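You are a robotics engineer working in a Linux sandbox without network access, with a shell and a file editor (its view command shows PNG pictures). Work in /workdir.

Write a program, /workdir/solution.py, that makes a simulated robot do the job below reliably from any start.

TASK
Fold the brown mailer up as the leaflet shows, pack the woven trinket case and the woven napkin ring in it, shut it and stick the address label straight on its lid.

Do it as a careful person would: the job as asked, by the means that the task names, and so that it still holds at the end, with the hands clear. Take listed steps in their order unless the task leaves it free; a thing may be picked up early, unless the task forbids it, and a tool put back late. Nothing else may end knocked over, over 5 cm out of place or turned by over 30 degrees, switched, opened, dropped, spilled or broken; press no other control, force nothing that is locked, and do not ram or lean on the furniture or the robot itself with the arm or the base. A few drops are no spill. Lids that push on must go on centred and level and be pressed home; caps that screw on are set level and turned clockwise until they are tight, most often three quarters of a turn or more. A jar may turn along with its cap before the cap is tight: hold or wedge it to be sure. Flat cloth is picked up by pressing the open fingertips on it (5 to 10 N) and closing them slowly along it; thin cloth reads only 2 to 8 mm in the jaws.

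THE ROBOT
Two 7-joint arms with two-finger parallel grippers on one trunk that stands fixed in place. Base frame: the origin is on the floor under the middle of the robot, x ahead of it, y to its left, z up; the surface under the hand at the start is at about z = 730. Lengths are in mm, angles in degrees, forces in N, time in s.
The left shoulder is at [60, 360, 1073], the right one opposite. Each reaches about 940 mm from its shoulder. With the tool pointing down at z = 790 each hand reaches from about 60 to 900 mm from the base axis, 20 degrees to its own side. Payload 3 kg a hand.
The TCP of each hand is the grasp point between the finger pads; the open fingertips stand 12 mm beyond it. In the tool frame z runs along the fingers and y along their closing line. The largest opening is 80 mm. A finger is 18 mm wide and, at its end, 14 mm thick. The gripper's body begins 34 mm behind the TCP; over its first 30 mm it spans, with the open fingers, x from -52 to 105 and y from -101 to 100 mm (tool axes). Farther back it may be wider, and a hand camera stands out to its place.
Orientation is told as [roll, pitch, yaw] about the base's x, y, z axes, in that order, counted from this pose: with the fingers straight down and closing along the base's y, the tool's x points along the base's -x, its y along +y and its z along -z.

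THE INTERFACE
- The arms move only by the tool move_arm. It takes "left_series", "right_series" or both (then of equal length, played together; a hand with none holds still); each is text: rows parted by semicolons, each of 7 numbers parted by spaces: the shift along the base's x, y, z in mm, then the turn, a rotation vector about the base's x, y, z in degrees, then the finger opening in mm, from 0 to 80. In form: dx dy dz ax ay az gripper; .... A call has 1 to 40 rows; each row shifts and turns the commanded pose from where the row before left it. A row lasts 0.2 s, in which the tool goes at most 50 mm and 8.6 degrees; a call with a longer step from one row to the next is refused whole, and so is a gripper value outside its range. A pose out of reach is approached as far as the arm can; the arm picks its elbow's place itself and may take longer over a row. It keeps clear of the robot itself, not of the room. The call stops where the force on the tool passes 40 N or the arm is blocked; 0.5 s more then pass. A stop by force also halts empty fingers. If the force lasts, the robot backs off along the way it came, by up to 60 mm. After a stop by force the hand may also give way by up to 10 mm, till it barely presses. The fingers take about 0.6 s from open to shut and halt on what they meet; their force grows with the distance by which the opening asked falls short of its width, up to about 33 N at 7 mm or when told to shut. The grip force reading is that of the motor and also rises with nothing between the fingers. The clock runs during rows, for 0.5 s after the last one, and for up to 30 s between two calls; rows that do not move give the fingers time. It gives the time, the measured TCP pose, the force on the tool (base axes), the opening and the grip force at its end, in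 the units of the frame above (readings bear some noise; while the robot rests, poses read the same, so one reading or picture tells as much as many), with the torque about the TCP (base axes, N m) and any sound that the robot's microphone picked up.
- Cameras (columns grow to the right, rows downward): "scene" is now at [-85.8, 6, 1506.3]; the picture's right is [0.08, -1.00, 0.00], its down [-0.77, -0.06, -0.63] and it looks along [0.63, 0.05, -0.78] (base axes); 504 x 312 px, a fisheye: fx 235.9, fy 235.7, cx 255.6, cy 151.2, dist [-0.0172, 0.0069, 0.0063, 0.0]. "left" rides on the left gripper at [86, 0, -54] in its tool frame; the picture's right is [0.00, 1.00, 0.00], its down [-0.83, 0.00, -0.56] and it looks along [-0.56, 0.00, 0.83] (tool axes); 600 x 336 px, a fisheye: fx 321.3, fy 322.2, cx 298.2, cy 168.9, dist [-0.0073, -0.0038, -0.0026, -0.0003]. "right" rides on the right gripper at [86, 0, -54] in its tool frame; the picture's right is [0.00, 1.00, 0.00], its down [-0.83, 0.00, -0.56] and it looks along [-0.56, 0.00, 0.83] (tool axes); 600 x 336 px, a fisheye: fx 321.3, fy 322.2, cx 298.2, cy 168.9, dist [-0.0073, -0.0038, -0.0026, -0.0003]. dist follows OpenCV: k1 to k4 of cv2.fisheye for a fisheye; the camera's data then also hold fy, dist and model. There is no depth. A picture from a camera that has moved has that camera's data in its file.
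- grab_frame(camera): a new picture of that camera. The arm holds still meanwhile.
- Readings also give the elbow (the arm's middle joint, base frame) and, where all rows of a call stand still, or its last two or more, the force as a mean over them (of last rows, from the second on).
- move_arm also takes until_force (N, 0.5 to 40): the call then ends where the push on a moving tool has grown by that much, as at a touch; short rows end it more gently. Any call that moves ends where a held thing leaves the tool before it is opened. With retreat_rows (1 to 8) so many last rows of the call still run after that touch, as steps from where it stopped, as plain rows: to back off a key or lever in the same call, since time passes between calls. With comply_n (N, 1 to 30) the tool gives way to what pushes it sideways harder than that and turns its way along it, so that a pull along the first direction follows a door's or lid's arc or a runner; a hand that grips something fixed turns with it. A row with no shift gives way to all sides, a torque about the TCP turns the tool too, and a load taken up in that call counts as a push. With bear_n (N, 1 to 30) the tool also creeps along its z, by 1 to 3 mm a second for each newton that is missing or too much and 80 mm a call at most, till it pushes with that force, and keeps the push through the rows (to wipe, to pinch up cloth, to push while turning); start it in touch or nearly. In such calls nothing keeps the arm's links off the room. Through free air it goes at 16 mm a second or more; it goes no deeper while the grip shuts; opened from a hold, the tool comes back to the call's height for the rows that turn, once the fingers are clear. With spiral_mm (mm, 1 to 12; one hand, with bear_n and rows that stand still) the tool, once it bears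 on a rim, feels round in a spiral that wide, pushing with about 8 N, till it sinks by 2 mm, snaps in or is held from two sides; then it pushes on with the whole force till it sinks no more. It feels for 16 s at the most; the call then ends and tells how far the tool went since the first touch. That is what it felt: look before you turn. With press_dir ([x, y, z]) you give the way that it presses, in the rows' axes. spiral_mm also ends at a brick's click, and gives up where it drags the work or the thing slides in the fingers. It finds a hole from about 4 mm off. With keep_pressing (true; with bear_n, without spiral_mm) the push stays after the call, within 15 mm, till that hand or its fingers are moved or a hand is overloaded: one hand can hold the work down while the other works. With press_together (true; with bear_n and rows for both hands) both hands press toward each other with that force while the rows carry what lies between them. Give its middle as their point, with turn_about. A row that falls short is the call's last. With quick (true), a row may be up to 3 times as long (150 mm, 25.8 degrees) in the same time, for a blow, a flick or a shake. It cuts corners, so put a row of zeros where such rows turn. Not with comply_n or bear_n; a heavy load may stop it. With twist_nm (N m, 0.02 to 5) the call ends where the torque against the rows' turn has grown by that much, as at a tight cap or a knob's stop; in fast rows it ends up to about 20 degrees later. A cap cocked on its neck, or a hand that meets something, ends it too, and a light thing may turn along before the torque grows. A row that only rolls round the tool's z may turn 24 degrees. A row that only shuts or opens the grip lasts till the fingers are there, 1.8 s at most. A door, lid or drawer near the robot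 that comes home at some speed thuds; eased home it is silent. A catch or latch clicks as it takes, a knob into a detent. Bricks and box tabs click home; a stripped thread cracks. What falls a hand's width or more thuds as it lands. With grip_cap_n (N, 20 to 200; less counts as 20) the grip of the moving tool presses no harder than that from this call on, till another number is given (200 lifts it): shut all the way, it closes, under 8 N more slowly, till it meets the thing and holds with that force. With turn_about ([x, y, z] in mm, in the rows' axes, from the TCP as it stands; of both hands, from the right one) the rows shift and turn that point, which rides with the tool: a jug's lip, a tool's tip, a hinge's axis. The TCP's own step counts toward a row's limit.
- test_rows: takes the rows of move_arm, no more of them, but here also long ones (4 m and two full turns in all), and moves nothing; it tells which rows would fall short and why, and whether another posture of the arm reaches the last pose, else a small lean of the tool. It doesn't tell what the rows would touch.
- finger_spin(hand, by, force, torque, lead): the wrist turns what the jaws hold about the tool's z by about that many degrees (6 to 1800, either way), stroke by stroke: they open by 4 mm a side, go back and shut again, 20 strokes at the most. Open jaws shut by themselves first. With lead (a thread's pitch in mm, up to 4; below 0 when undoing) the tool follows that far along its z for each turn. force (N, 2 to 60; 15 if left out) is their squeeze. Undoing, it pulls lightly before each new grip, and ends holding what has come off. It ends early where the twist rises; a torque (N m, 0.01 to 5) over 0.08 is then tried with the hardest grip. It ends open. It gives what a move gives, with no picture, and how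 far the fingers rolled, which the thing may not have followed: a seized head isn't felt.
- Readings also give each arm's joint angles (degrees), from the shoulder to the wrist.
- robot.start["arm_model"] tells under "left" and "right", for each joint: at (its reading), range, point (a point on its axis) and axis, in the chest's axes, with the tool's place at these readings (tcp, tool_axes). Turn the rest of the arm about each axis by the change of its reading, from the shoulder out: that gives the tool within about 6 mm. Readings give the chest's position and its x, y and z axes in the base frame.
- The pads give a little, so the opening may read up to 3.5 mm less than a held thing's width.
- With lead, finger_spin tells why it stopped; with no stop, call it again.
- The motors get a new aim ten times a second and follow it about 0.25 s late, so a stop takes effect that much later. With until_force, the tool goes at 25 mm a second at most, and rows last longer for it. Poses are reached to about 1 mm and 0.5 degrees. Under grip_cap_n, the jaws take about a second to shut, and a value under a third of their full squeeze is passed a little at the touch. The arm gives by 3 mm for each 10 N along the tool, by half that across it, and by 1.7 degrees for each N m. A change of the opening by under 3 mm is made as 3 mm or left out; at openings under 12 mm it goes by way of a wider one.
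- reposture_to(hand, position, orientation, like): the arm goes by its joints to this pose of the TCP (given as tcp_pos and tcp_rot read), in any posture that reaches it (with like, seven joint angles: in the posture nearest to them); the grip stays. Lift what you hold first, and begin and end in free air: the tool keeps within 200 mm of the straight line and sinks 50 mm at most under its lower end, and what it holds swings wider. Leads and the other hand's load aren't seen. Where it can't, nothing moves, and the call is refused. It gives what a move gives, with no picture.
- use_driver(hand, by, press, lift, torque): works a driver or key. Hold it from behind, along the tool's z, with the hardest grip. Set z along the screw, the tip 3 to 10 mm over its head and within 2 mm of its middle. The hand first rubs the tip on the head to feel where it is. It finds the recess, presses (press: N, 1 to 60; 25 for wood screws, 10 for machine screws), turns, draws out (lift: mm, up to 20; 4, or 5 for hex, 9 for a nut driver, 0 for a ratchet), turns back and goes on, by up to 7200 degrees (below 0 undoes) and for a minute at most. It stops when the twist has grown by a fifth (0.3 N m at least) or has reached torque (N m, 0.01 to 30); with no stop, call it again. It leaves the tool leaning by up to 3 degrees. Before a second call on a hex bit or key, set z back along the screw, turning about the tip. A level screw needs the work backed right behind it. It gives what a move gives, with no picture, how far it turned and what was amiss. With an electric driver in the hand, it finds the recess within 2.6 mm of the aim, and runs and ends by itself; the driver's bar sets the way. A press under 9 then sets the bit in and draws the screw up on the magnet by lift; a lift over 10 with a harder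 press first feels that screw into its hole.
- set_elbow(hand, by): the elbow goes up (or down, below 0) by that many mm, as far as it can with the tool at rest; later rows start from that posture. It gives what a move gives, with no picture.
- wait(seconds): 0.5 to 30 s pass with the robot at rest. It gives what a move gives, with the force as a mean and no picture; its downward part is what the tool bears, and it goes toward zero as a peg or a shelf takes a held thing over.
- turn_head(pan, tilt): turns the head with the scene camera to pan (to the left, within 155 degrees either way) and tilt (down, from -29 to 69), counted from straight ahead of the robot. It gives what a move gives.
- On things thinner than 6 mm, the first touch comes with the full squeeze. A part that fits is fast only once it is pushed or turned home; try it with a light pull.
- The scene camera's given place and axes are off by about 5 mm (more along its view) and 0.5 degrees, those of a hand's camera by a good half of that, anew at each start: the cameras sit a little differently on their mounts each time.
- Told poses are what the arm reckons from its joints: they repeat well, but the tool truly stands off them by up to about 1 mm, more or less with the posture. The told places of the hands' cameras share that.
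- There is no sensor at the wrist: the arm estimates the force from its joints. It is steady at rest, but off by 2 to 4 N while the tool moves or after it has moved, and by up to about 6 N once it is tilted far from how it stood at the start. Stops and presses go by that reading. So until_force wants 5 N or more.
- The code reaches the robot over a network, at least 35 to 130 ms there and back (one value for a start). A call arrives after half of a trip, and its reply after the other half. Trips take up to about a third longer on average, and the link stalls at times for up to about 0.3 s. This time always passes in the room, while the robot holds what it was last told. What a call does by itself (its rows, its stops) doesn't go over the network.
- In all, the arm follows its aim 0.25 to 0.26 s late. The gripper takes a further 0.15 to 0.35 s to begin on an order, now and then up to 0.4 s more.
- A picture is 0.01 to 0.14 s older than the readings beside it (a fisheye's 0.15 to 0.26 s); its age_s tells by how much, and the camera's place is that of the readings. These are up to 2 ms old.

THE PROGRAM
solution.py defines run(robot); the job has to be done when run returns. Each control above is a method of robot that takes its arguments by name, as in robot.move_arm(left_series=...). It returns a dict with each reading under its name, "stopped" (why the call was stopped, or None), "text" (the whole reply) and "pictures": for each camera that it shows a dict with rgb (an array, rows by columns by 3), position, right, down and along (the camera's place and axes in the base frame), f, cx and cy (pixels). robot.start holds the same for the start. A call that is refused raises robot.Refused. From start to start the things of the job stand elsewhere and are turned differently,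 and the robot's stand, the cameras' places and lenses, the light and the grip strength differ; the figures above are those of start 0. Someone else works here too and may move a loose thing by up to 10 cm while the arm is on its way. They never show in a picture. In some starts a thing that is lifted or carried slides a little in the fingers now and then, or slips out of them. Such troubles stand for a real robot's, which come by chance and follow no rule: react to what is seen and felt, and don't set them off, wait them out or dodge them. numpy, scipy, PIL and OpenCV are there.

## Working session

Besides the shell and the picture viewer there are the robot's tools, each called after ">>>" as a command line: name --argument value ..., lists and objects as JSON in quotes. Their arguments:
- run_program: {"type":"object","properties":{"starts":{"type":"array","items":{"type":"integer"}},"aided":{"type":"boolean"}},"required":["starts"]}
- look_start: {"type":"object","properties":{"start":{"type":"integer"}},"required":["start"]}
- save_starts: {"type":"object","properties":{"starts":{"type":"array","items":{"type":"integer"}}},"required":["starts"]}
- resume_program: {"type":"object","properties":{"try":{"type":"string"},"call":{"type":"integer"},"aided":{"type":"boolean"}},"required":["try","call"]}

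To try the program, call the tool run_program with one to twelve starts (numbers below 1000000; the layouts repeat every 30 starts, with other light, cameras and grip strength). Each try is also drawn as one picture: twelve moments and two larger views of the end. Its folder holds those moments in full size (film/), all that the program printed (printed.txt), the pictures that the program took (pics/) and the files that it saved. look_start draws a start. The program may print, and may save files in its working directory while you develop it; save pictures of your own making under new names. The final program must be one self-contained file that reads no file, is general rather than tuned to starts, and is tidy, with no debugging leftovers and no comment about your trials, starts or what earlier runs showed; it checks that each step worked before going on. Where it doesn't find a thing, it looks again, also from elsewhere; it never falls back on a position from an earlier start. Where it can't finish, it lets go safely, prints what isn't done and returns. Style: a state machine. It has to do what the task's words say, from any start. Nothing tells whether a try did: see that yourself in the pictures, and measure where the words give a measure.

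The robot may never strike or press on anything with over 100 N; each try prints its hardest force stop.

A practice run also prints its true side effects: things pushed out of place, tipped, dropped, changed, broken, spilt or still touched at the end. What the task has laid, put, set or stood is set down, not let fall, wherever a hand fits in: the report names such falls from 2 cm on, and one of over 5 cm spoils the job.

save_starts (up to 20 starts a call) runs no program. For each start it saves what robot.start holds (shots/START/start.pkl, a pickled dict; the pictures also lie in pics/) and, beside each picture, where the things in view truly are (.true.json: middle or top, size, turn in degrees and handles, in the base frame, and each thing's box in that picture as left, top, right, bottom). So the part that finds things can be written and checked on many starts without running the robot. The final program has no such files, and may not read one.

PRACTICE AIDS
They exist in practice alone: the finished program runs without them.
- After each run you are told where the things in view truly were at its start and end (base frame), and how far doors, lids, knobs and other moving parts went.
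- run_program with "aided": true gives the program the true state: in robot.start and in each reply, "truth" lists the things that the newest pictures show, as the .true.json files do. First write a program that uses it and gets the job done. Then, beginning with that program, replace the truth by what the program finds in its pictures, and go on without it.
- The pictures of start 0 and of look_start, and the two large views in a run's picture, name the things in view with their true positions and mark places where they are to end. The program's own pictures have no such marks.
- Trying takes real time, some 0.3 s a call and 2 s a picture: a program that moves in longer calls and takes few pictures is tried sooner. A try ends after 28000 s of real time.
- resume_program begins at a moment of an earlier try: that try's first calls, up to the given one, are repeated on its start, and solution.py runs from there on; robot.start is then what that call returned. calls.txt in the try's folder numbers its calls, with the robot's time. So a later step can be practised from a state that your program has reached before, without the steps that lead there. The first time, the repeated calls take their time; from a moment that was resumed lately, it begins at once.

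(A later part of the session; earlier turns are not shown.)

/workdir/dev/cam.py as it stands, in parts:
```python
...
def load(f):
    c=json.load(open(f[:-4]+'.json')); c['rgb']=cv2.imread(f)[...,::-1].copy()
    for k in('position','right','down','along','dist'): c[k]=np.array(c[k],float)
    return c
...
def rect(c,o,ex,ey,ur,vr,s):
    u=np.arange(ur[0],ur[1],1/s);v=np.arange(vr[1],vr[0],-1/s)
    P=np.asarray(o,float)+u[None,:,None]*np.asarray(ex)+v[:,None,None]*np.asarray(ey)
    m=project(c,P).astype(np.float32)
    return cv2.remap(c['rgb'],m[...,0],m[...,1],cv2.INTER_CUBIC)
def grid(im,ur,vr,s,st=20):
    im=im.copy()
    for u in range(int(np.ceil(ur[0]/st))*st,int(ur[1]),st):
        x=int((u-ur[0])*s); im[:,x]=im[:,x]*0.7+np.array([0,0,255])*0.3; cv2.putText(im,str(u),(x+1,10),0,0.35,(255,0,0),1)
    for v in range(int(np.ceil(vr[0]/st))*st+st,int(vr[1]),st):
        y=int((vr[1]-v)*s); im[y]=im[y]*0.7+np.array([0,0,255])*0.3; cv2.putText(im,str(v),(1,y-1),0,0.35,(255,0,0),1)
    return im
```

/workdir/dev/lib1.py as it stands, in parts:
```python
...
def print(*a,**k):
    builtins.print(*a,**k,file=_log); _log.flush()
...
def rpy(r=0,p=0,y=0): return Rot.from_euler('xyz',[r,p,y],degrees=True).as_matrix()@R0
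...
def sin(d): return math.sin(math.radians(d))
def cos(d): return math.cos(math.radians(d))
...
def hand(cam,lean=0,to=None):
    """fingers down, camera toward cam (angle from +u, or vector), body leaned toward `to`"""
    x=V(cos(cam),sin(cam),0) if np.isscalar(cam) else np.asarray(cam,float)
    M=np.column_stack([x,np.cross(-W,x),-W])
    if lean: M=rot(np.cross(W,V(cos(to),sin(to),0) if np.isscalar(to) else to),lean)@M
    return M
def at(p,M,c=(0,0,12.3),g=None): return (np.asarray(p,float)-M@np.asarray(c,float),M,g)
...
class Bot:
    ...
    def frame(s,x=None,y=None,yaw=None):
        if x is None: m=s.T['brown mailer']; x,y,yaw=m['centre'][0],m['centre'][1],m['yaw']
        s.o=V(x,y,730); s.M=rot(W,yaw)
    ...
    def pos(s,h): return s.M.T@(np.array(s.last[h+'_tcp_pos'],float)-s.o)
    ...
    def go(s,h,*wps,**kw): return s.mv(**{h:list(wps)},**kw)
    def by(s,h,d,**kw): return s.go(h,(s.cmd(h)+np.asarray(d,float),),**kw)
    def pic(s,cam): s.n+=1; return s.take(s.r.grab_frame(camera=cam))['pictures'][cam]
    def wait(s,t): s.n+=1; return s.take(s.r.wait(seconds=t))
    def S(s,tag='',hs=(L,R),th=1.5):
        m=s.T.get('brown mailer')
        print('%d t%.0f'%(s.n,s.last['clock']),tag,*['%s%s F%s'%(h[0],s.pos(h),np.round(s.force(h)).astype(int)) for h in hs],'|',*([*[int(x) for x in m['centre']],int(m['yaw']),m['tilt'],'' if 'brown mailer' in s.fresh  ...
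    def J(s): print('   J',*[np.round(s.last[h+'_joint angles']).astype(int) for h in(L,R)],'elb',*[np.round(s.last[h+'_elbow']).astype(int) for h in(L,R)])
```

View /workdir/pics/m0.png

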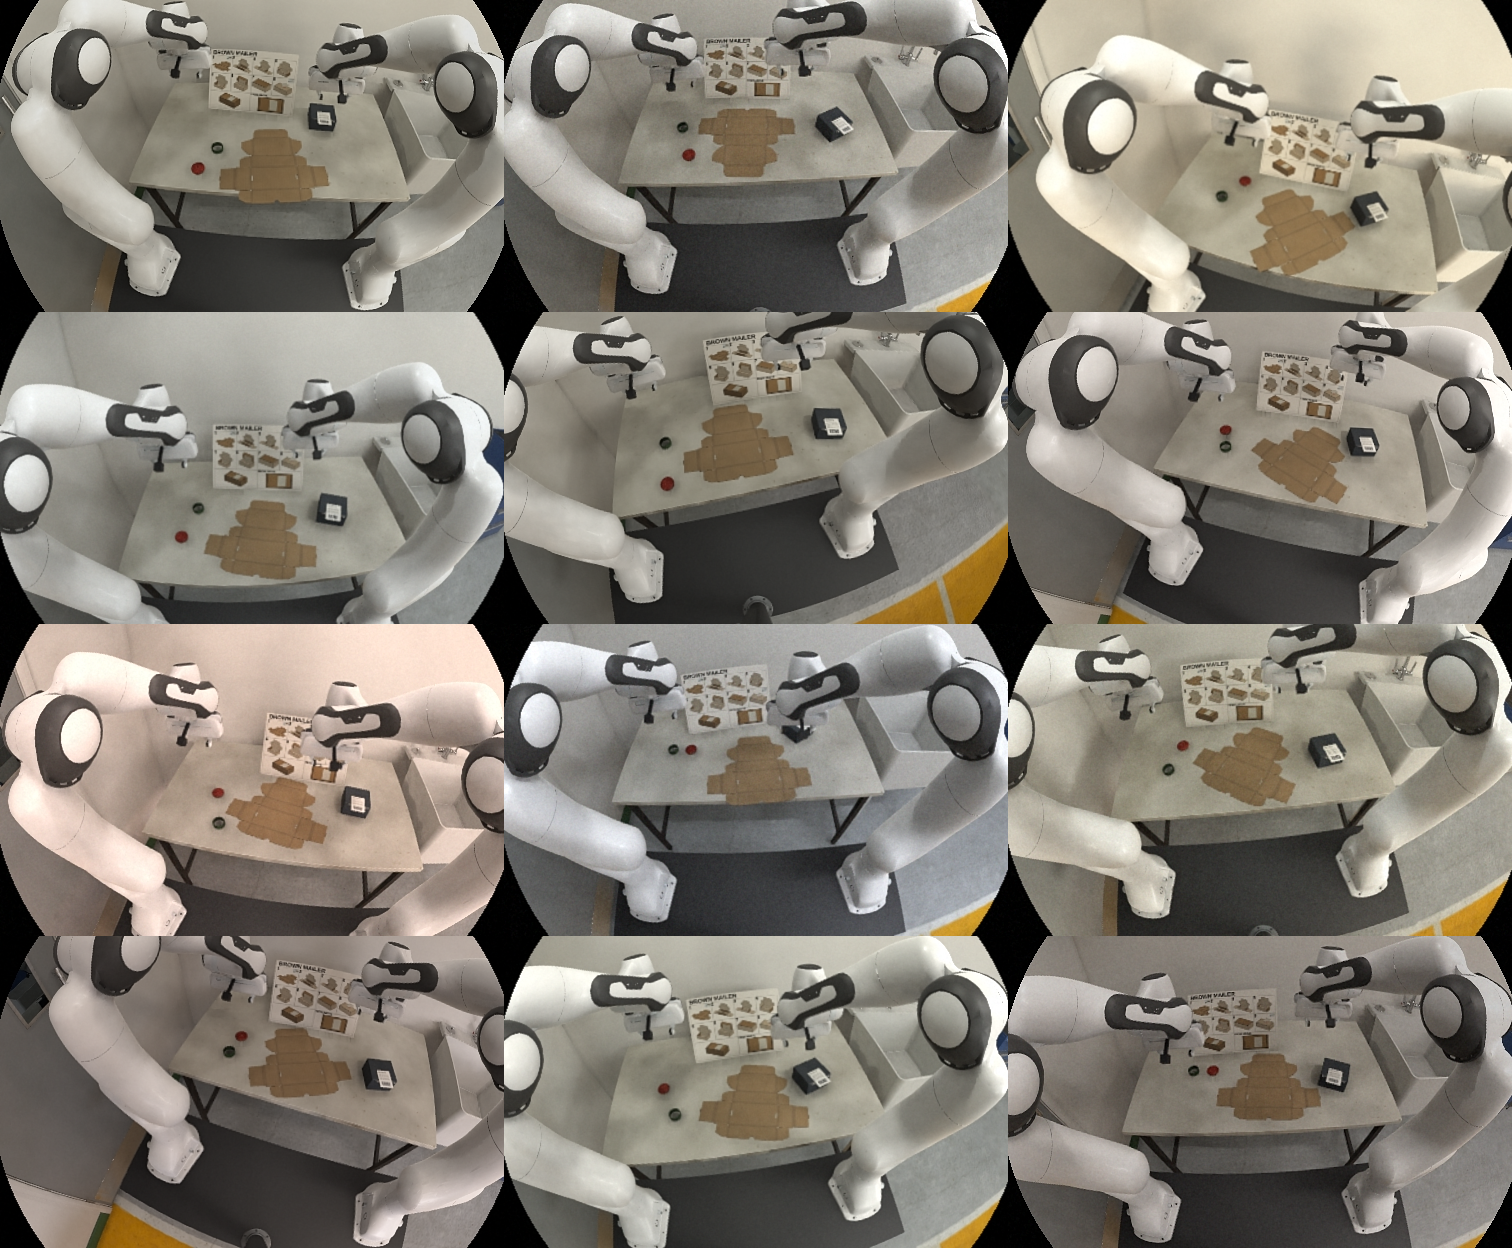

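```bash
cd /workdir/dev; cat > e18.py <<'EOF'
def run(robot):
    b=Bot(robot); b.frame()
    H=hand(-90,40,90); P=hand(-90); face=(-9,0,12.3)
    b.by(L,(0,0,30)); H=hand(180)
    b.go(L,at((-60,40,80),hand(-90,20,135)),at((-170,0,60),H,g=60),at((-170,0,8),H)); b.go(L,at((-170,0,-3.5),H),step=1.5); b.frame(); b.S('hold'); b.J()
    v0=-51.5
    def pt(th,ov=10):
        if th<=90: return at((20,v0-57*cos(th)-1.4*sin(th),57*sin(th)-ov-max(0,th-40)*0.08),P,face)
        r=57-ov-4-(th-90)*0.05
        return at((20,v0-r*cos(th)-1.4*sin(th),1.4+r*sin(th)-1.4*cos(th)),P,face)
    cur=25
    for top,hold in[(93,0),(93,10),(93,30),(93,90),(135,0),(135,30),(135,60)]:
        b.go(R,*[pt(t) for t in np.linspace(cur,top,int((top-cur)/10)+1)[1:]]); b.S('to%d'%top,(R,))
        t0=time.time()
        for k in range(0,hold,30): b.wait(min(30,hold))
        if hold: b.S(' held %d real %.0f'%(hold,time.time()-t0),(R,))
        cur=max(20,top*0.5-10)
        b.go(R,*[pt(t) for t in np.linspace(top,cur,int((top-cur)/12)+1)[1:]]); b.S('   back to %d'%cur,(R,))
    b.wait(30); b.S('   wait',())
    b.by(R,(0,0,40)); b.go(R,at((20,-25,80),P),at((20,-25,40),P)); b.S('inside',(R,))
    for v in(-55,-65,-75):
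        b.go(R,at((20,v,40),P,(9,0,12.3)),step=5); b.S('pushback %d'%v,(R,))
        b.go(R,at((20,-35,40),P,(9,0,12.3)),step=10); b.S('  rel',(R,))
    b.pic('scene')
EOF
cat lib1.py e18.py > ../solution.py; python3 -c "
import os
for g in ('osmesa','egl'):
    import subprocess
    r=subprocess.run(['python3','-c','import mujoco;m=mujoco.MjModel.from_xml_string(\"<mujoco/>\");r=mujoco.Renderer(m,100,100);print(mujoco.__version__,\"ok\")'],env={**os.environ,'MUJOCO_GL':g},capture_output=True,text=True);print(g,r.stdout,r.stderr[-100:])
import mujoco;print(mujoco.__version__)"
```

```text
osmesa                     ^^^^^^^^^^^^^^^^
AttributeError: 'NoneType' object has no attribute 'glGetError'

egl   ^^^^^^^^^^^^^^^^^^^^^^^^^^^^^^
AttributeError: 'NoneType' object has no attribute 'eglQueryString'

3.10.0
```

>>> resume_program --try "018_start0" --call 14 --aided true

```text
start 0: the program ran to its end; ended at 320 s after 35 calls; force stops 0; side effects: order box left inner is still touched; picture: runs/021_start0/film.png
truly, at the start (base frame, mm): brown mailer middle [410.0, -30.0, 731.0], turned -84.0 degrees; woven trinket case middle [421.0, 275.0, 741.0], turned -167.0 degrees; brown mailer inside top [414.0, -30.0, 733.0], turned -84.0 degrees; woven napkin ring middle [534.0, 216.0, 740.0], turned 26.0 degrees; address label middle [689.0, -242.0, 805.0], turned -92.0 degrees; label feeder middle [732.0, -243.0, 767.0], turned -92.0 degrees; brown mailer right lid wing middle [578.0, -116.0, 731.0], turned to 0.0 degrees (shut 90.0, open 0.0); brown mailer right back ear middle [499.0, -134.0, 731.0], turned to 0.0 degrees (shut 90.0, open 0.0); brown mailer right inner wall middle [429.0, -214.0, 731.0], turned to -0.0 degrees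 (shut 90.0, open 0.0); brown mailer right wall top middle [425.0, -183.0, 731.0], turned to -0.0 degrees (shut 90.0, open 0.0); brown mailer right outer wall middle [422.0, -152.0, 731.0], turned to -0.0 degrees (shut 90.0, open 0.0); brown mailer lid middle [567.0, -14.0, 731.0], turned to -0.0 degrees (shut 90.0, open 0.0); brown mailer tuck flap middle [642.0, -6.0, 731.0], turned to -0.0 degrees (shut 90.0, open 0.0); brown mailer back wall middle [489.0, -22.0, 731.0], turned to -0.0 degrees (shut 90.0, open 0.0); brown mailer right front ear middle [343.0, -150.0, 731.0], turned to -0.0 degrees (shut 90.0, open 0.0); brown mailer left lid wing middle [557.0, 88.0, 731.0], turned to 0.0 degrees (shut 90.0, open 0.0)
truly, at the end (base frame, mm): brown mailer middle [419.0, -31.0, 732.0], turned -83.0 degrees; woven trinket case middle [421.0, 275.0, 741.0], turned -167.0 degrees; brown mailer inside top [423.0, -31.0, 733.0], turned -83.0 degrees; woven napkin ring middle [534.0, 216.0, 740.0], turned 26.0 degrees; address label middle [689.0, -242.0, 805.0], turned -92.0 degrees; brown mailer left inner wall middle [396.0, 152.0, 731.0], turned to 1.3 degrees (shut 90.0, open 0.0); brown mailer left wall top middle [400.0, 121.0, 731.0], turned to -1.1 degrees (shut 90.0, open 0.0); brown mailer front wall middle [354.0, -39.0, 756.0], turned to 61.1 degrees (shut 90.0, open 0.0); brown mailer left outer wall middle [404.0, 90.0, 732.0], turned to -0.0 degrees (shut 90.0, open 0.0); brown mailer left front ear middle [341.0, 72.0, 755.0], turned to 0.0 degrees (shut 90.0, open 0.0); brown mailer left back ear middle [483.0, 90.0, 732.0], turned to 0.0 degrees (shut 90.0, open 0.0); brown mailer right front ear middle [369.0, -151.0, 755.0], turned to 0.1 degrees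 (shut 90.0, open 0.0); brown mailer right outer wall middle [434.0, -152.0, 732.0], turned to 0.0 degrees (shut 90.0, open 0.0); brown mailer back wall middle [498.0, -21.0, 732.0], turned to -0.0 degrees (shut 90.0, open 0.0); brown mailer right wall top middle [438.0, -184.0, 732.0], turned to -0.0 degrees (shut 90.0, open 0.0); brown mailer right back ear middle [511.0, -133.0, 732.0], turned to 0.0 degrees (shut 90.0, open 0.0)
truly, parts that move: brown mailer right lid wing turns from 90 (shut) to 0 (open) degrees: 0 at the start, 0 to 0 on the way, 0 at the end; brown mailer right back ear turns from 90 (shut) to 0 (open) degrees: 0 at the start, 0 to 0 on the way, 0 at the end; brown mailer right inner wall turns from 90 (shut) to 0 (open) degrees: -0 at the start, -0 to -0 on the way, -0 at the end; brown mailer right wall top turns from 90 (shut) to 0 (open) degrees: -0 at the start, -0 to -0 on the way, -0 at the end; brown mailer right outer wall turns from 90 (shut) to 0 (open) degrees: -0 at the start, -0 to 0.1 on the way, 0 at the end; brown mailer lid turns from 90 (shut) to 0 (open) degrees: -0 at the start, -0 to -0 on the way, -0 at the end; brown mailer tuck flap turns from 90 (shut) to 0 (open) degrees: -0 at the start, -0 to -0 on the way, -0 at the end; brown mailer back wall turns from 90 (shut) to 0 (open) degrees: -0 at the start, -0.1 to 0.1 on the way, -0 at the end
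```

```bash
cd /workdir/dev; ./L
```

```text
14:01:04
== 021_start0
3 t30 hold l[-170.9   -4.7   15. ] F[-6 -5 36] r[   0.1 -116.7   22. ] F[ 0 -1  0] | 414 -30 732 -84 0  front=33
   J [ 23  24   5 151 -26   5 -31] [ 38  23   8 152 -30   6  70] elb [ 246  274 1328] [ 208 -228 1332]
4 t32 to93 r[ 19.3 -60.4  57.2] F[ 0 -6  5] | 416 -30 732 -83 0  front=89
5 t34    back to 36 r[  19.8 -107.1   36.2] F[-1  0  2] | 416 -30 732 -83 0  front=42
6 t35 to93 r[ 18.9 -60.2  57.4] F[-1 -5  4] | 416 -30 732 -83 0  front=89
7 t46  held 10 real 17 r[ 19.2 -60.   57.4] F[-1 -4  3] | 416 -30 732 -83 0  front=89
8 t47    back to 36 r[  19.3 -107.1   36.1] F[0 1 3] | 416 -30 732 -83 0  front=51
9 t49 to93 r[ 19.4 -60.   57.5] F[-1 -6  4] | 416 -30 732 -83 0  front=89
10 t79  held 30 real 41 r[ 19.7 -60.1  57.2] F[ 0 -6  3] | 417 -31 732 -83 0  front=89
11 t81    back to 36 r[  19.4 -107.    36.2] F[1 1 2] | 417 -31 732 -83 0  front=51
12 t82 to93 r[ 19.4 -60.5  56.8] F[-1 -5  2] | 417 -31 732 -83 0  front=88
15 t174  held 90 real 123 r[ 19.9 -60.1  56.6] F[ 1 -4  0] | 418 -31 732 -83 0  front=87
16 t175    back to 36 r[  19.5 -107.3   35.8] F[ 0 -1  1] | 418 -31 732 -83 0  front=51
17 t178 to135 r[ 19.7 -33.4  44.3] F[ 0 -5  3] | 418 -31 732 -83 0  front=129
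18 t180    back to 57 r[ 19.5 -92.1  49.3] F[0 1 1] | 418 -31 732 -83 0  front=64
19 t181 to135 r[ 20.2 -33.4  43.8] F[ 0 -5  4] | 418 -31 732 -83 0  front=129
20 t212  held 30 real 42 r[ 20.2 -33.6  43.8] F[ 0 -4  4] | 419 -31 732 -83 0  front=129
21 t214    back to 57 r[ 20.1 -92.7  49.1] F[2 0 2] | 419 -31 732 -83 0  front=76
22 t216 to135 r[ 19.9 -33.2  44.5] F[ 1 -5  5] | 419 -31 732 -83 0  front=129
24 t277  held 60 real 86 r[ 20.  -33.1  44.1] F[ 1 -5  4] | 419 -31 732 -83 0  front=128
25 t279    back to 57 r[ 20.3 -92.3  49.3] F[1 0 2] | 419 -31 732 -83 0  front=76
26 t309    wait | 419 -31 732 -83 0  front=76
28 t311 inside r[ 20.  -24.5  52.5] F[ 0 -2  2] | 419 -31 732 -83 0  front=76
29 t313 pushback -55 r[ 19.9 -46.5  52.8] F[1 2 0] | 419 -31 732 -83 0  front=74
30 t314   rel r[ 19.9 -26.2  52.9] F[ 0 -3  2] | 419 -31 732 -83 0  front=74
31 t315 pushback -65 r[ 19.9 -56.7  52.8] F[1 1 1] | 419 -31 732 -83 0  front=61
32 t316   rel r[ 19.9 -25.8  52.8] F[ 0 -2  1] | 419 -31 732 -83 0  front=61
33 t319 pushback -75 r[ 20.  -66.6  53. ] F[1 0 0] | 419 -31 732 -83 0  front=51
34 t320   rel r[ 19.6 -27.2  52.4] F[ 1 -3  1] | 419 -31 732 -83 0  front=61
```

```bash
cd /workdir/dev; python3 -c "
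import pickle
S=pickle.load(open('/workdir/shots/0/start.pkl','rb'))
for h in ('left','right'):
    m=S['arm_model'][h]
    for k,v in m.items(): print(h,k,v)
print(S.keys())
"; grep -l keep_pressing e*.py; python3 kin.py | head -50
```

```text
left at [5.55, 4.46, -0.96, 116.59, 0.03, 58.97, 4.53]
left range [[-164.0, 164.0], [-99.0, 99.0], [-164.0, 164.0], [6.0, 174.0], [-164.0, 164.0], [-33.0, 179.0], [-209.0, 119.0]]
left point [[60.0, 360.0, 0.0], [60.0, 360.0, 0.0], [84.4, 357.6, 315.0], [166.4, 351.0, 308.6], [536.8, 321.5, 181.3], [536.8, 321.5, 181.3], [624.5, 314.5, 74.2]]
left axis [[0.0, 0.0, -1.0], [0.0966, 0.9953, 0.0], [-0.0773, 0.0075, -0.997], [0.0801, 0.9968, 0.0013], [-0.854, 0.0679, 0.5158], [0.0798, 0.9968, 0.0008], [0.0003, -0.0008, 1.0]]
left slides [False, False, False, False, False, False, False]
left tcp [624.4, 314.6, -25.8]
left tool_axes [[-1.0, 0.0007, 0.0003], [0.0007, 1.0, 0.0008], [-0.0003, 0.0008, -1.0]]
right at [8.92, 4.86, 5.75, 123.72, -0.61, 51.4, 15.05]
right range [[-164.0, 164.0], [-99.0, 99.0], [-164.0, 164.0], [6.0, 174.0], [-164.0, 164.0], [-33.0, 179.0], [-209.0, 119.0]]
right point [[60.0, -360.0, 0.0], [60.0, -360.0, 0.0], [86.4, -355.9, 314.9], [166.0, -335.0, 307.9], [505.9, -244.6, 133.1], [505.9, -244.6, 133.1], [590.9, -221.8, 26.2]]
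right axis [[0.0, 0.0, 1.0], [-0.155, 0.9879, 0.0], [0.0837, 0.0131, 0.9964], [-0.2529, 0.9675, 0.0085], [0.7552, 0.2029, -0.6233], [-0.2593, 0.9658, 0.0002], [0.0008, 0.0004, -1.0]]
right slides [False, False, False, False, False, False, False]
right tcp [591.0, -221.7, -73.8]
right tool_axes [[-1.0, 0.0004, -0.0008], [0.0004, 1.0, 0.0004], [0.0008, 0.0004, -1.0]]
dict_keys(['stopped', 'text', 'clock', 'left_tcp_pos', 'left_tcp_rot', 'left_wrist_force', 'left_torque', 'left_finger_gap', 'left_grasp_force', 'left_joint angles', 'left_elbow', 'right_tcp_pos', 'right_tcp_rot', 'right_wrist_force', 'right_torque', 'right_finger_gap', 'right_grasp_force', 'right_joint angles', 'right_elbow', 'chest position', 'chest axes', 'head pan, tilt', 'pictures', 'arm_model'])
[ 281. -110.  754.]
320 down [ 31.  20.   9. 155. -31.   6. -19.] err 0 margin 19 [ 213. -254. 1341.]
320 in30 [ 24.  22.  21. 147. 122.  16.  12.] err 0 margin 27 [ 220. -255. 1338.]
320 in30c [-12.  39.  39. 163. -12. -25. -61.] err 0 margin 8 [ 314. -360. 1278.]
320 in60 [ -3.  30.  28. 152. 115.  47.  -6.] err 0 margin 22 [ 282. -333. 1311.]
320 in90 [-16.  50.  24. 146.  94.  73. -14.] err 0 margin 28 [ 348. -407. 1219.]
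320 fw30 [104.  37. -33. 161.  26. -22.  53.] err 0 margin 11 [  45. -110. 1283.]
320 fw45 [  59.   21.   -2.  152. -117.   41.   -8.] err 0 margin 22 [ 160. -198. 1339.]
320 bk45 [ 26.  31.  11. 131.  23.  59.  17.] err 0 margin 43 [ 262. -246. 1303.]
400 down [ 29.  24.   7. 146. -16.  11. -39.] err 0 margin 28 [ 233. -253. 1329.]
400 in30 [ 12.  27.  27. 140. 100.  13.  26.] err 0 margin 34 [ 258. -280. 1320.]
400 in30c [-20.  41.  42. 152. -13. -13. -64.] err 0 margin 20 [ 318. -395. 1270.]
400 in60 [ -7.  34.  29. 142. 104.  43.   4.] err 0 margin 32 [ 299. -350. 1296.]
400 in90 [-17.  51.  25. 136.  90.  71.  -4.] err 0 margin 38 [ 349. -414. 1215.]
400 fw30 [ 88.  38. -32. 153.  21. -22.  44.] err 0 margin 11 [ 114. -111. 1278.]
400 fw45 [  54.   25.   -8.  144. -124.   35.  -11.] err 0 margin 30 [ 191. -200. 1326.]
400 bk45 [ 24.  37.   7. 117.  19.  67.  17.] err 0 margin 57 [ 290. -247. 1275.]
480 down [ 25.  29.   7. 134. -11.  17. -48.] err 0 margin 40 [ 260. -255. 1309.]
480 in30 [  7.  32.  26. 132.  75.  13.  45.] err 0 margin 42 [ 285. -295. 1301.]
480 in30c [-22.  44.  44. 140.  -1.  -2. -77.] err 0 margin 31 [ 325. -404. 1258.]
480 in60 [ -9.  39.  29. 131.  93.  41.  14.] err 0 margin 43 [ 317. -361. 1274.]
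480 in90 [-17.  54.  26. 125.  87.  70.   5.] err 0 margin 45 [ 356. -415. 1200.]
480 fw30 [ 74.  40. -28. 143.  19. -19.  35.] err 0 margin 14 [ 171. -123. 1269.]
480 fw45 [  48.   30.  -11.  133. -128.   29.  -15.] err 0 margin 36 [ 223. -200. 1306.]
480 bk45 [ 22.  45.   5. 100.  16.  76.  18.] err 0 margin 54 [ 319. -246. 1236.]
560 down [ 22.  36.   6. 120.  -9.  25. -55.] err 0 margin 54 [ 289. -256. 1281.]
560 in30 [  9.  37.  19. 122.  58.  19.  59.] err 0 margin 52 [ 306. -294. 1278.]
560 in30c [-17.  46.  40. 126.   8.   8. -86.] err 0 margin 41 [ 336. -389. 1245.]
560 in60 [ -9.  45.  27. 119.  81.  41.  25.] err 0 margin 54 [ 337. -366. 1246.]
560 in90 [-16.  58.  25. 111.  83.  70.  15.] err 0 margin 41 [ 366. -411. 1176.]
560 fw30 [ 63.  43. -26. 132.  17. -14.  29.] err 0 margin 19 [ 216. -137. 1253.]
560 fw45 [  43.   36.  -12.  120. -129.   22.  -19.] err 0 margin 35 [ 257. -201. 1280.]
560 bk45 [21. 57.  4. 78. 14. 87. 18.] err 0 margin 42 [ 347. -245. 1178.]
640 down [ 20.  44.   6. 103.  -7.  33. -60.] err 0 margin 55 [ 318. -256. 1244.]
640 in30 [ 12.  44.  12. 107.  47.  27.  68.] err 0 margin 51 [ 328. -287. 1245.]
640 in30c [-10.  50.  34. 110.  12.  19. -90.] err 0 margin 49 [ 350. -366. 1222.]
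640 in60 [ -7.  52.  25. 104.  70.  43.  37.] err 0 margin 47 [ 356. -363. 1210.]
640 in90 [-13.  65.  24.  95.  79.  71.  25.] err 0 margin 34 [ 377. -399. 1141.]
640 fw30 [ 53.  48. -24. 118.  13.  -7.  28.] err 0 margin 26 [ 257. -152. 1230.]
640 fw45 [  38.   44.  -14.  106. -125.   15.  -27.] err 0 margin 39 [ 290. -205. 1245.]
640 bk45 [ 16.  84.  15.  29.   1. 110.  24.] err 1 margin 15 [ 364. -250. 1029.]
```

```bash
cd /workdir/dev; ls ../runs/004_start0/pics ../runs/005_start0/pics ../runs/006_start0/pics ../runs/007_start0/pics ../runs/008_start0/pics| grep png | tr '\n' ' '; python3 -c "
from cam import *
from lib1 import *
import pickle
S=pickle.load(open('/workdir/shots/0/start.pkl','rb'))
c=load('/workdir/shots/0/pics/000_right.png')
p=np.array(S['right_tcp_pos']);M=rpy(*S['right_tcp_rot'])
im=rect(c,p+M[:,0]*9,M[:,1],-M[:,2],(-110,110),(-20,45),5)
im=grid(im,(-110,110),(-20,45),5,10)
cv2.imwrite('../pics/a.png',np.vstack([im[...,::-1],cv2.resize(c['rgb'],(1100,616))[...,::-1]]))
"
```

```text
000_left.png 000_right.png 000_scene.png 094_scene.png 095_right.png 000_left.png 000_right.png 000_scene.png 002_right.png 003_left.png 018_left.png 019_right.png 020_scene.png 000_left.png 000_right.png 000_scene.png 002_right.png 000_left.png 000_right.png 000_scene.png 003_right.png 017_right.png 021_right.png 022_scene.png 037_right.png 038_scene.png 051_right.png 052_scene.png 023_scene.png 
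```

View /workdir/pics/a.png

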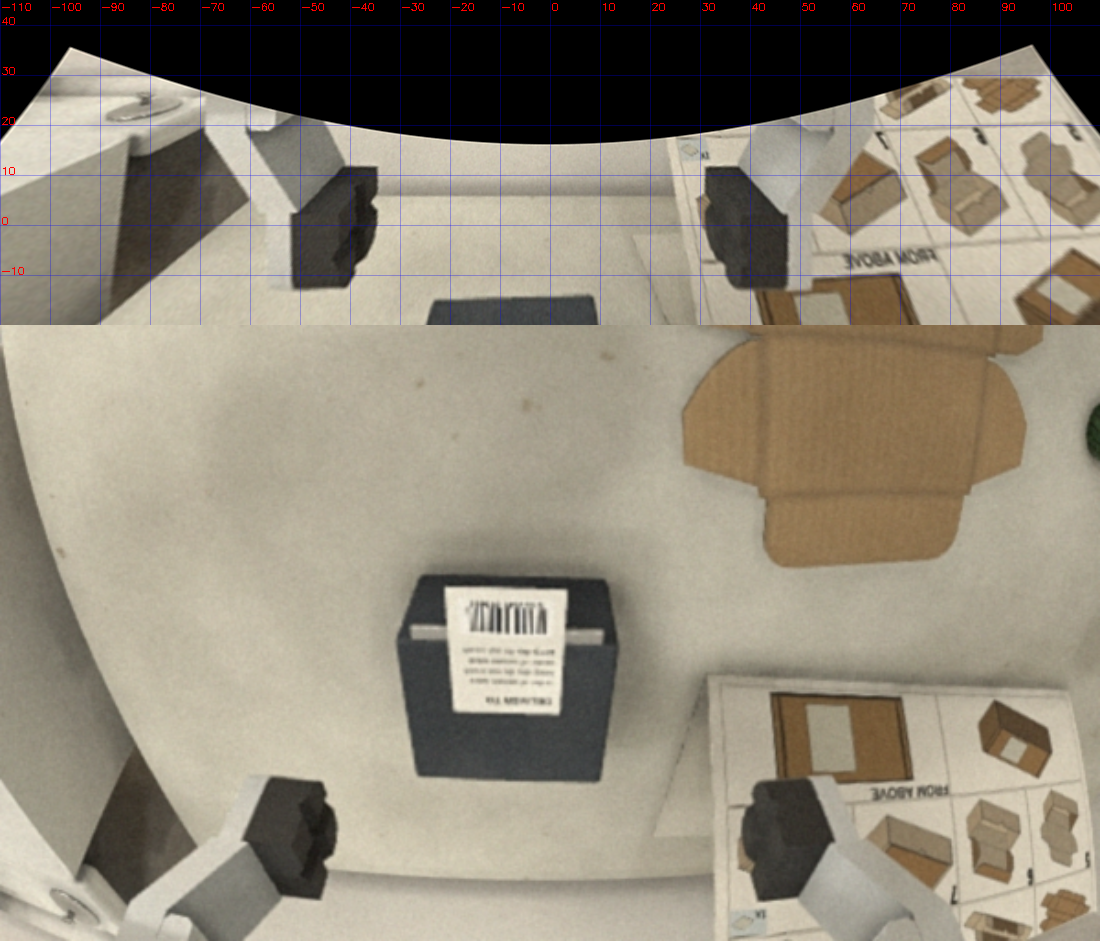

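```bash
cd /workdir/dev; cat > sim.py <<'EOF'
"""My own rough offline model of the blank and two floating hands (for path planning only)."""
import numpy as np, mujoco, cv2, math
from scipy.spatial.transform import Rotation as Rot
from scipy.spatial import ConvexHull
T=1.4
def f(*a): return ' '.join('%.6f'%(x/1000) for x in np.ravel(a))
meshes=[];POLY={}
def conv(name,pts,rgba='.7 .55 .35 1',extra=''):
    pts=np.array(pts,float); POLY[name]=pts
    lo,hi=pts.min(0),pts.max(0)
    if len(pts)==8 and all(np.all(np.isclose(p,lo)|np.isclose(p,hi)) for p in pts):
        return f'<geom name="{name}" type="box" pos="{f((lo+hi)/2)}" size="{f((hi-lo)/2)}" rgba="{rgba}" {extra}/>'
    meshes.append(f'<mesh name="{name}" vertex="{f(pts)}"/>')
    return f'<geom name="{name}" type="mesh" mesh="{name}" rgba="{rgba}" {extra}/>'
def box(x,y,z): return [(a,b,c) for a in x for b in y for c in z]
def plate(name,poly,rgba='.7 .55 .35 1'): return conv(name,[(u,v,w) for u,v in poly for w in(-T,T)],rgba,'density="180" friction="0.45" ')
def rect(u0,u1,v0,v1): return [(u0,v0),(u1,v0),(u1,v1),(u0,v1)]
LEN={}
def panel(name,pos,axis,poly,L,kids='',rgba='.7 .55 .35 1',lim=(-5,175)):
    LEN[name]=L
    return f'<body name="{name}"><joint name="{name}" pos="{f(pos[0],pos[1],0)}" axis="{axis[0]} {axis[1]} 0" range="{lim[0]} {lim[1]}" armature="2e-5" damping="{L*2e-5}" frictionloss="{L*1.4e-4}" solreffriction="0.004 1" solimpfriction=".99 .999 .001"/>{plate(name,poly,rgba)}{kids}</body>'
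WING=[(82,202.5),(129,186),(129,154),(123,141),(114,129),(102,119),(88,112),(82,112)]
def build(items=False):
    meshes.clear()
    def ear(s,t): return panel('LR'[s>0]+('back' if t>0 else 'front')+'Ear',(90*s,0),(0,-s),[(s*u,t*v) for u,v in[(90,53.5),(137.5,53.5),(137.5,92),(112,107),(90,107)]],54,rgba='.8 .45 .3 1')
    def side(s):
        n='LR'[s>0]
        inner=panel(n+'inner',(157.1*s,0),(0,-s),[(157.1*s,48.5),(211.5*s,45.5),(211.5*s,-45.5),(157.1*s,-48.5)],97,rgba='.6 .65 .35 1')
        top=panel(n+'top',(150.3*s,0),(0,-s),rect(150.3*s,157.1*s,-49,49),98,inner,rgba='.5 .4 .6 1')
        return panel(n+'outer',(93.3*s,0),(0,-s),rect(93.3*s,150.3*s,-53,53),103,top,rgba='.75 .65 .4 1')
    def wing(s): return panel('LR'[s>0]+'wing',(82*s,0),(0,-s),[(s*u,v) for u,v in WING],90,rgba='.8 .45 .3 1')
    tuck=panel('tuck',(0,208.2),(1,0),[(-77,208.2),(77,208.2),(77,238),(71,252),(57,258),(-57,258),(-71,252),(-77,238)],154,rgba='.6 .65 .35 1')
    lid=panel('lid',(0,108.5),(1,0),rect(-82,82,108.5,208.2),164,tuck+wing(1)+wing(-1),rgba='.75 .65 .4 1')
    back=panel('back',(0,51.5),(1,0),rect(-90,90,51.5,108.5),180,lid+ear(1,1)+ear(-1,1))
    front=panel('front',(0,-51.5),(-1,0),rect(-90,90,-108.5,-51.5),180,ear(1,-1)+ear(-1,-1))
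    blank=f'<body name="floor" pos="0 0 0.0014"><freejoint name="floor"/>{plate("floor",rect(-93.3,93.3,-51.5,51.5),".6 .47 .3 1")}{front}{back}{side(1)}{side(-1)}</body>'
    def hand(h):
        n=h[0]; wh='.9 .9 .9 1' if n=='r' else '.7 .8 .95 1'; e='mass="0" friction="0.6"'
        fing=''
        for k,s in enumerate((1,-1)):
            fing+=f'<body name="{n}f{k}" gravcomp="1"><inertial pos="0 0 0" mass="0.1" diaginertia="1e-4 1e-4 1e-4"/><joint name="{n}f{k}" type="slide" axis="0 {s} 0" range="0 0.04" damping="200" armature="1"/>'
            fing+=conv(f'{n}pad{k}',box((-9,9),(0,8*s),(-5.7,12.3)),'.15 .15 .15 1','mass="0" friction="1.0" condim="4"')
            fing+=conv(f'{n}fin{k}',box((-9,9),(8*s,14*s),(12.2,))+box((-10,10),(8*s,26*s),(-34,))+box((-10,10),(26*s,),(-22,)),wh,e)+'</body>'
        g=conv(n+'body',box((-20,20),(-101,100),(-34,))+box((-31,31),(-101,100),(-60,-95)),wh,e)
        g+=conv(n+'cube',box((-52,0),(-22,22),(-36,-75)),'.5 .5 .5 1',e)
        g+=conv(n+'cam',box((62,105),(-22,22),(-50,-95)),'.2 .2 .3 1',e)+conv(n+'stalk',box((0,70),(-12,12),(-75,-105)),'.2 .2 .3 1',e)
        g+=conv(n+'wrist',[(r*math.cos(a),r*math.sin(a),z) for a in np.arange(8)*math.pi/4 for r,z in((45,-95),(58,-150),(58,-290))],wh,e)
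        j=''.join(f'<joint name="{n}{a}" type="slide" axis="{ax}" stiffness="3400" damping="380"/>' for a,ax in zip('xyz',('1 0 0','0 1 0','0 0 1')))
        return f'<body name="{h}" gravcomp="1">{j}<joint name="{n}b" type="ball" stiffness="60" damping="6.5"/><inertial pos="0 0 0" mass="2" diaginertia=".02 .02 .02"/>{g}{fing}</body>'
    w=blank+hand('left')+hand('right')+conv('table',box((-600,600),(-400,500),(-30,0)),'.85 .85 .8 1','friction="0.45"')
    act=''.join(f'<position name="{n}{k}" joint="{n}f{k}" kp="9400" forcerange="-33 33"/>' for n in'lr' for k in(0,1))
    eq=''.join(f'<joint joint1="{n}f0" joint2="{n}f1" solref="0.004 1"/>' for n in'lr')
    ex=''.join(f'<exclude body1="{n}f0" body2="{n}f1"/>' for n in'lr')
    return f'<mujoco><option timestep="0.001" integrator="implicitfast" cone="elliptic" impratio="10"/><default><geom solref="0.003 1" solimp=".97 .995 .0005"/><joint solreflimit="0.003 1" solimplimit=".98 .999 .001"/></default><asset>{"".join(meshes)}</asset><worldbody>{w}</worldbody><actuator>{act}</actuator><equality>{eq}</equality><contact>{ex}</contact></mujoco>'
R0=np.diag([-1.,1.,-1.]); HS=('left','right')
class Refused(Exception): pass
class Sim:
    """box frame = world, placed at base O with yaw -90"""
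    Refused=Refused
    def __init__(s,O=(520,0,730),edge=None):
        s.m=m=mujoco.MjModel.from_xml_string(build()); s.d=d=mujoco.MjData(m)
        if edge is not None: m.geom('table').pos[1]+=(edge+400)/1000; POLY['table'][:,1]+=edge+400
        s.O=np.array(O,float); s.B=Rot.from_euler('z',-90,degrees=True).as_matrix()
        s.names=list(LEN); s.qi=np.array([m.joint(n).qposadr[0] for n in s.names]); s.ji=np.array([m.joint(n).id for n in s.names]); s.L=np.array([LEN[n] for n in s.names])
        s.mx=np.zeros(len(s.L)); s.rest=s.mx.copy(); s.p={};s.R={};s.g={}; s.hits={}; s.frames=[]
        for h,y in zip(HS,(300,-300)): s.put(h,np.array([560,y,1000.]),R0,80)
        s.crease(0); mujoco.mj_forward(m,d); s.start=s.reply()
    def put(s,h,p,R,g):
        s.p[h],s.R[h],s.g[h]=p,R,g; s.aim(h,p,R,g); a=s.m.joint(h[0]+'x').qposadr[0]; s.d.qpos[a:a+7]=s.m.qpos_spring[a:a+7]; s.d.qpos[a+7:a+9]=g/2000
    def state(s,**a):
        """name=(angle now, largest fold so far)"""
        for n,v in a.items():
            i=s.names.index(n); now,mx=v if isinstance(v,tuple) else (v,None)
            if mx is not None: s.mx[i]=mx; s.rest[i]=max(0,0.6*(mx-12))
            s.d.qpos[s.qi[i]]=math.radians(now)
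        s.crease(0); mujoco.mj_forward(s.m,s.d); s.start=s.reply()
    def aim(s,h,p,R,g):
        a=s.m.joint(h[0]+'x').qposadr[0]; s.m.qpos_spring[a:a+3]=s.B.T@(p-s.O)/1000; s.m.qpos_spring[a+3:a+7]=Rot.from_matrix(s.B.T@R).as_quat()[[3,0,1,2]]
        k=2*HS.index(h); s.d.ctrl[k:k+2]=g/2000 if g>0 else -0.004
    def crease(s,dt):
        q=np.degrees(s.d.qpos[s.qi]); s.mx=np.maximum(s.mx,q)
        s.rest=np.maximum(s.rest,0.5*(q-12)); s.rest+=np.maximum(0,0.6*(q-12)-s.rest)*dt/2.5
        M=s.L*(0.00145+0.0006*np.exp(-np.maximum(s.mx-20,0)/25))
        k=np.minimum(s.L*0.017/180,M/np.maximum(s.mx-0.55*np.maximum(s.mx-12,0),1))
        s.m.jnt_stiffness[s.ji]=k*180/math.pi; s.m.qpos_spring[s.qi]=np.radians(s.rest)
    def ang(s): return dict(zip(s.names,np.degrees(s.d.qpos[s.qi])))
    def force(s,h):
        a=s.m.joint(h[0]+'x').dofadr[0]; return s.B@s.d.qfrc_constraint[a:a+3]
    def run(s,t,fn=None):
        n=max(1,round(t/0.02))
        for i in range(n):
            if fn: fn((i+1)/n)
            s.crease(0.02); mujoco.mj_step(s.m,s.d,20)
            if i%3==0:
                for a,b in s.d.contact.geom:
                    a,b=s.m.geom(a).name,s.m.geom(b).name
                    if a[1:] in('body','cube','cam','stalk','wrist') or b[1:] in('body','cube','cam','stalk','wrist'): s.hits[a+'-'+b]=1
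    def pose(s,h): b=s.d.body(h); return s.O+s.B@b.xpos*1000, s.B@b.xmat.reshape(3,3)
    def reply(s,stopped=None):
        r=dict(stopped=stopped,clock=s.d.time,pictures={'left':0,'right':0,'scene':0},text='clock'+('\nHIT '+' '.join(s.hits) if s.hits else '')+('\n'+stopped if stopped else '')); s.hits={}
        for h in HS:
            p,R=s.pose(h); r[h+'_tcp_pos']=p; r[h+'_tcp_rot']=Rot.from_matrix(R@R0).as_euler('xyz',degrees=True); r[h+'_wrist_force']=s.force(h)
            r[h+'_finger_gap']=s.d.joint(h[0]+'f0').qpos[0]*2000; r[h+'_joint angles']=[]; r[h+'_elbow']=[0,0,0]; r[h+'_grasp_force']=abs(s.d.actuator_force[2*HS.index(h)]); r[h+'_torque']=np.zeros(3)
        p,R=s.pose('floor')
        r['truth']=[dict(name='brown mailer',centre=p,yaw=math.degrees(math.atan2(R[1,0],R[0,0])),tilt=round(math.degrees(math.acos(min(1,R[2,2])))))]+[dict(name=n,now=a) for n,a in s.ang().items()]
        return r
    def grab_frame(s,camera): return s.reply()
    def wait(s,seconds): s.run(seconds); return s.reply()
    def move_arm(s,left_series=None,right_series=None,until_force=None,bear_n=None,quick=False,**kw):
        rows={h:np.array([[float(x) for x in r.split()] for r in t.split(';')]) for h,t in zip(HS,(left_series,right_series)) if t}
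        f0={h:s.force(h) for h in HS}; stop=None
        for i in range(len(next(iter(rows.values())))):
            a={h:(s.p[h].copy(),s.R[h].copy(),s.g[h]) for h in rows}
            dur=0.2
            if until_force: dur=max(0.2,max(np.linalg.norm(v[i,:3]) for v in rows.values())/25)
            if all(not v[i,:6].any() and v[i,6]!=a[h][2] for h,v in rows.items()): dur=0.8
            def fn(t):
                nonlocal stop
                if stop: return
                for h,v in rows.items():
                    s.p[h]=a[h][0]+v[i,:3]*t; s.R[h]=Rot.from_rotvec(v[i,3:6]*t,degrees=True).as_matrix()@a[h][1]; s.g[h]=v[i,6]
                    if bear_n:
                        z=s.R[h][:,2]; dz=z*np.clip((bear_n+s.force(h)@z)*2,-16,16)*0.02; a[h][0][:]+=dz
                    s.aim(h,s.p[h],s.R[h],s.g[h])
                    if until_force and np.linalg.norm(s.force(h)-f0[h])>until_force: stop='touch'
                for h in HS:
                    if np.linalg.norm(s.force(h))>40: stop='stopped: force passed its limit '+h
            s.run(dur,fn)
            if stop: break
        if stop:
            for h in HS if 'limit' in stop else rows: s.p[h],s.R[h]=s.pose(h); s.aim(h,s.p[h],s.R[h],s.g[h])
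        s.run(0.5); return s.reply(stop)
    def gap(s,h,parts=('body','cube','cam','stalk','wrist'),skip=()):
        best=(99,'')
        for p in parts:
            a=s.m.geom(h[0]+p).id
            for b in range(s.m.ngeom):
                n=s.m.geom(b).name
                if n in skip or (n[0]==h[0] and n!='lid'): continue
                d=mujoco.mj_geomDistance(s.m,s.d,a,b,0.05,None)*1000
                if d<best[0]: best=(d,p+'-'+n)
        return best
    def draw(s,az=-60,el=30,c=(0,20,70),sc=1.1,size=(400,330),tag='',hide=()):
        az,el=math.radians(az),math.radians(el); e=np.array([math.cos(az)*math.cos(el),math.sin(az)*math.cos(el),math.sin(el)]); x=np.array([-math.sin(az),math.cos(az),0]); y=np.cross(x,e); Wd,H=size
        im=np.full((H,Wd,3),255,np.uint8); zb=np.full((H,Wd),-1e9); ids=np.zeros((H,Wd),int); X,Y=np.meshgrid(np.arange(Wd),np.arange(H)); k=0
        for n,P in POLY.items():
            if any(n.startswith(t) for t in hide) and n!='lid': continue
            g=s.m.geom(n); b=s.d.body(int(g.bodyid[0])); Q=P@b.xmat.reshape(3,3).T+b.xpos*1000-c; Q=np.c_[Q@x*sc+Wd/2,Q@y*sc+H/2,Q@e*sc]; hull=ConvexHull(Q)
            for tri,eq in zip(hull.simplices,hull.equations):
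                if eq[2]<1e-3: continue
                mk=np.zeros((H,Wd),np.uint8); cv2.fillConvexPoly(mk,np.round(Q[tri,:2]*8).astype(np.int32),1,shift=3); i=np.nonzero(mk)
                z=np.minimum(-(eq[0]*i[1]+eq[1]*i[0]+eq[3])/eq[2],Q[tri,2].max()); ok=z>zb[i]; i=(i[0][ok],i[1][ok]); zb[i]=z[ok]
                im[i]=np.clip(g.rgba[2::-1]*255*(0.6+0.4*abs(eq[:3]@[.35,-.55,.75])),0,255); ids[i]=g.id+1
        ed=(ids!=np.roll(ids,1,0))|(ids!=np.roll(ids,1,1)); im[ed]=im[ed]*0.4
        cv2.putText(im,tag,(4,14),0,0.45,(0,0,200),1); return im
    def snap(s,*a,**k): s.frames.append(s.draw(*a,**k))
    def save(s,fn='/workdir/pics/a.png',cols=4):
        F=s.frames+[np.full_like(s.frames[0],255)]*(-len(s.frames)%cols); cv2.imwrite(fn,np.vstack([np.hstack(F[i:i+cols]) for i in range(0,len(F),cols)]))
EOF
cat > t1.py <<'EOF'
from lib1 import *
from sim import Sim
import time
r=Sim(); r.state(front=(80,138),back=(80,138),RfrontEar=(85,145),RbackEar=(85,145))
b=Bot(r); b.frame(); t=time.time()
b.go(L,at((-45,-56,100),hand(180),g=40),at((-45,-56,32),hand(180))); b.S('a')
b.go(L,at((-45,-51.5,32),hand(180),g=0)); b.wait(1); b.S('b')
b.go(R,at((200,0,30),hand(0)))
print(time.time()-t,r.d.time, r.gap(L), r.gap(R))
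r.snap(); r.snap(-90,0); r.snap(0,0); r.snap(-90,89); r.save()
EOF
python3 t1.py
```

```text
1 t3 a l[-45.  -56.   44.4] F[0 0 0] r[300.  40. 270.] F[0 0 0] | 520 0 731 -90 0  RbackEar=84 RfrontEar=84 back=78 front=78
3 t5 b l[-45.  -51.7  44.6] F[ 0 -1  1] r[300.  40. 270.] F[0 0 0] | 519 0 731 -90 0  RbackEar=84 RfrontEar=84 back=75 front=90
0.9205787181854248 7.900000000000973 (20.166263578220132, 'body-front') (40.07181642434751, 'body-Rwing')
```

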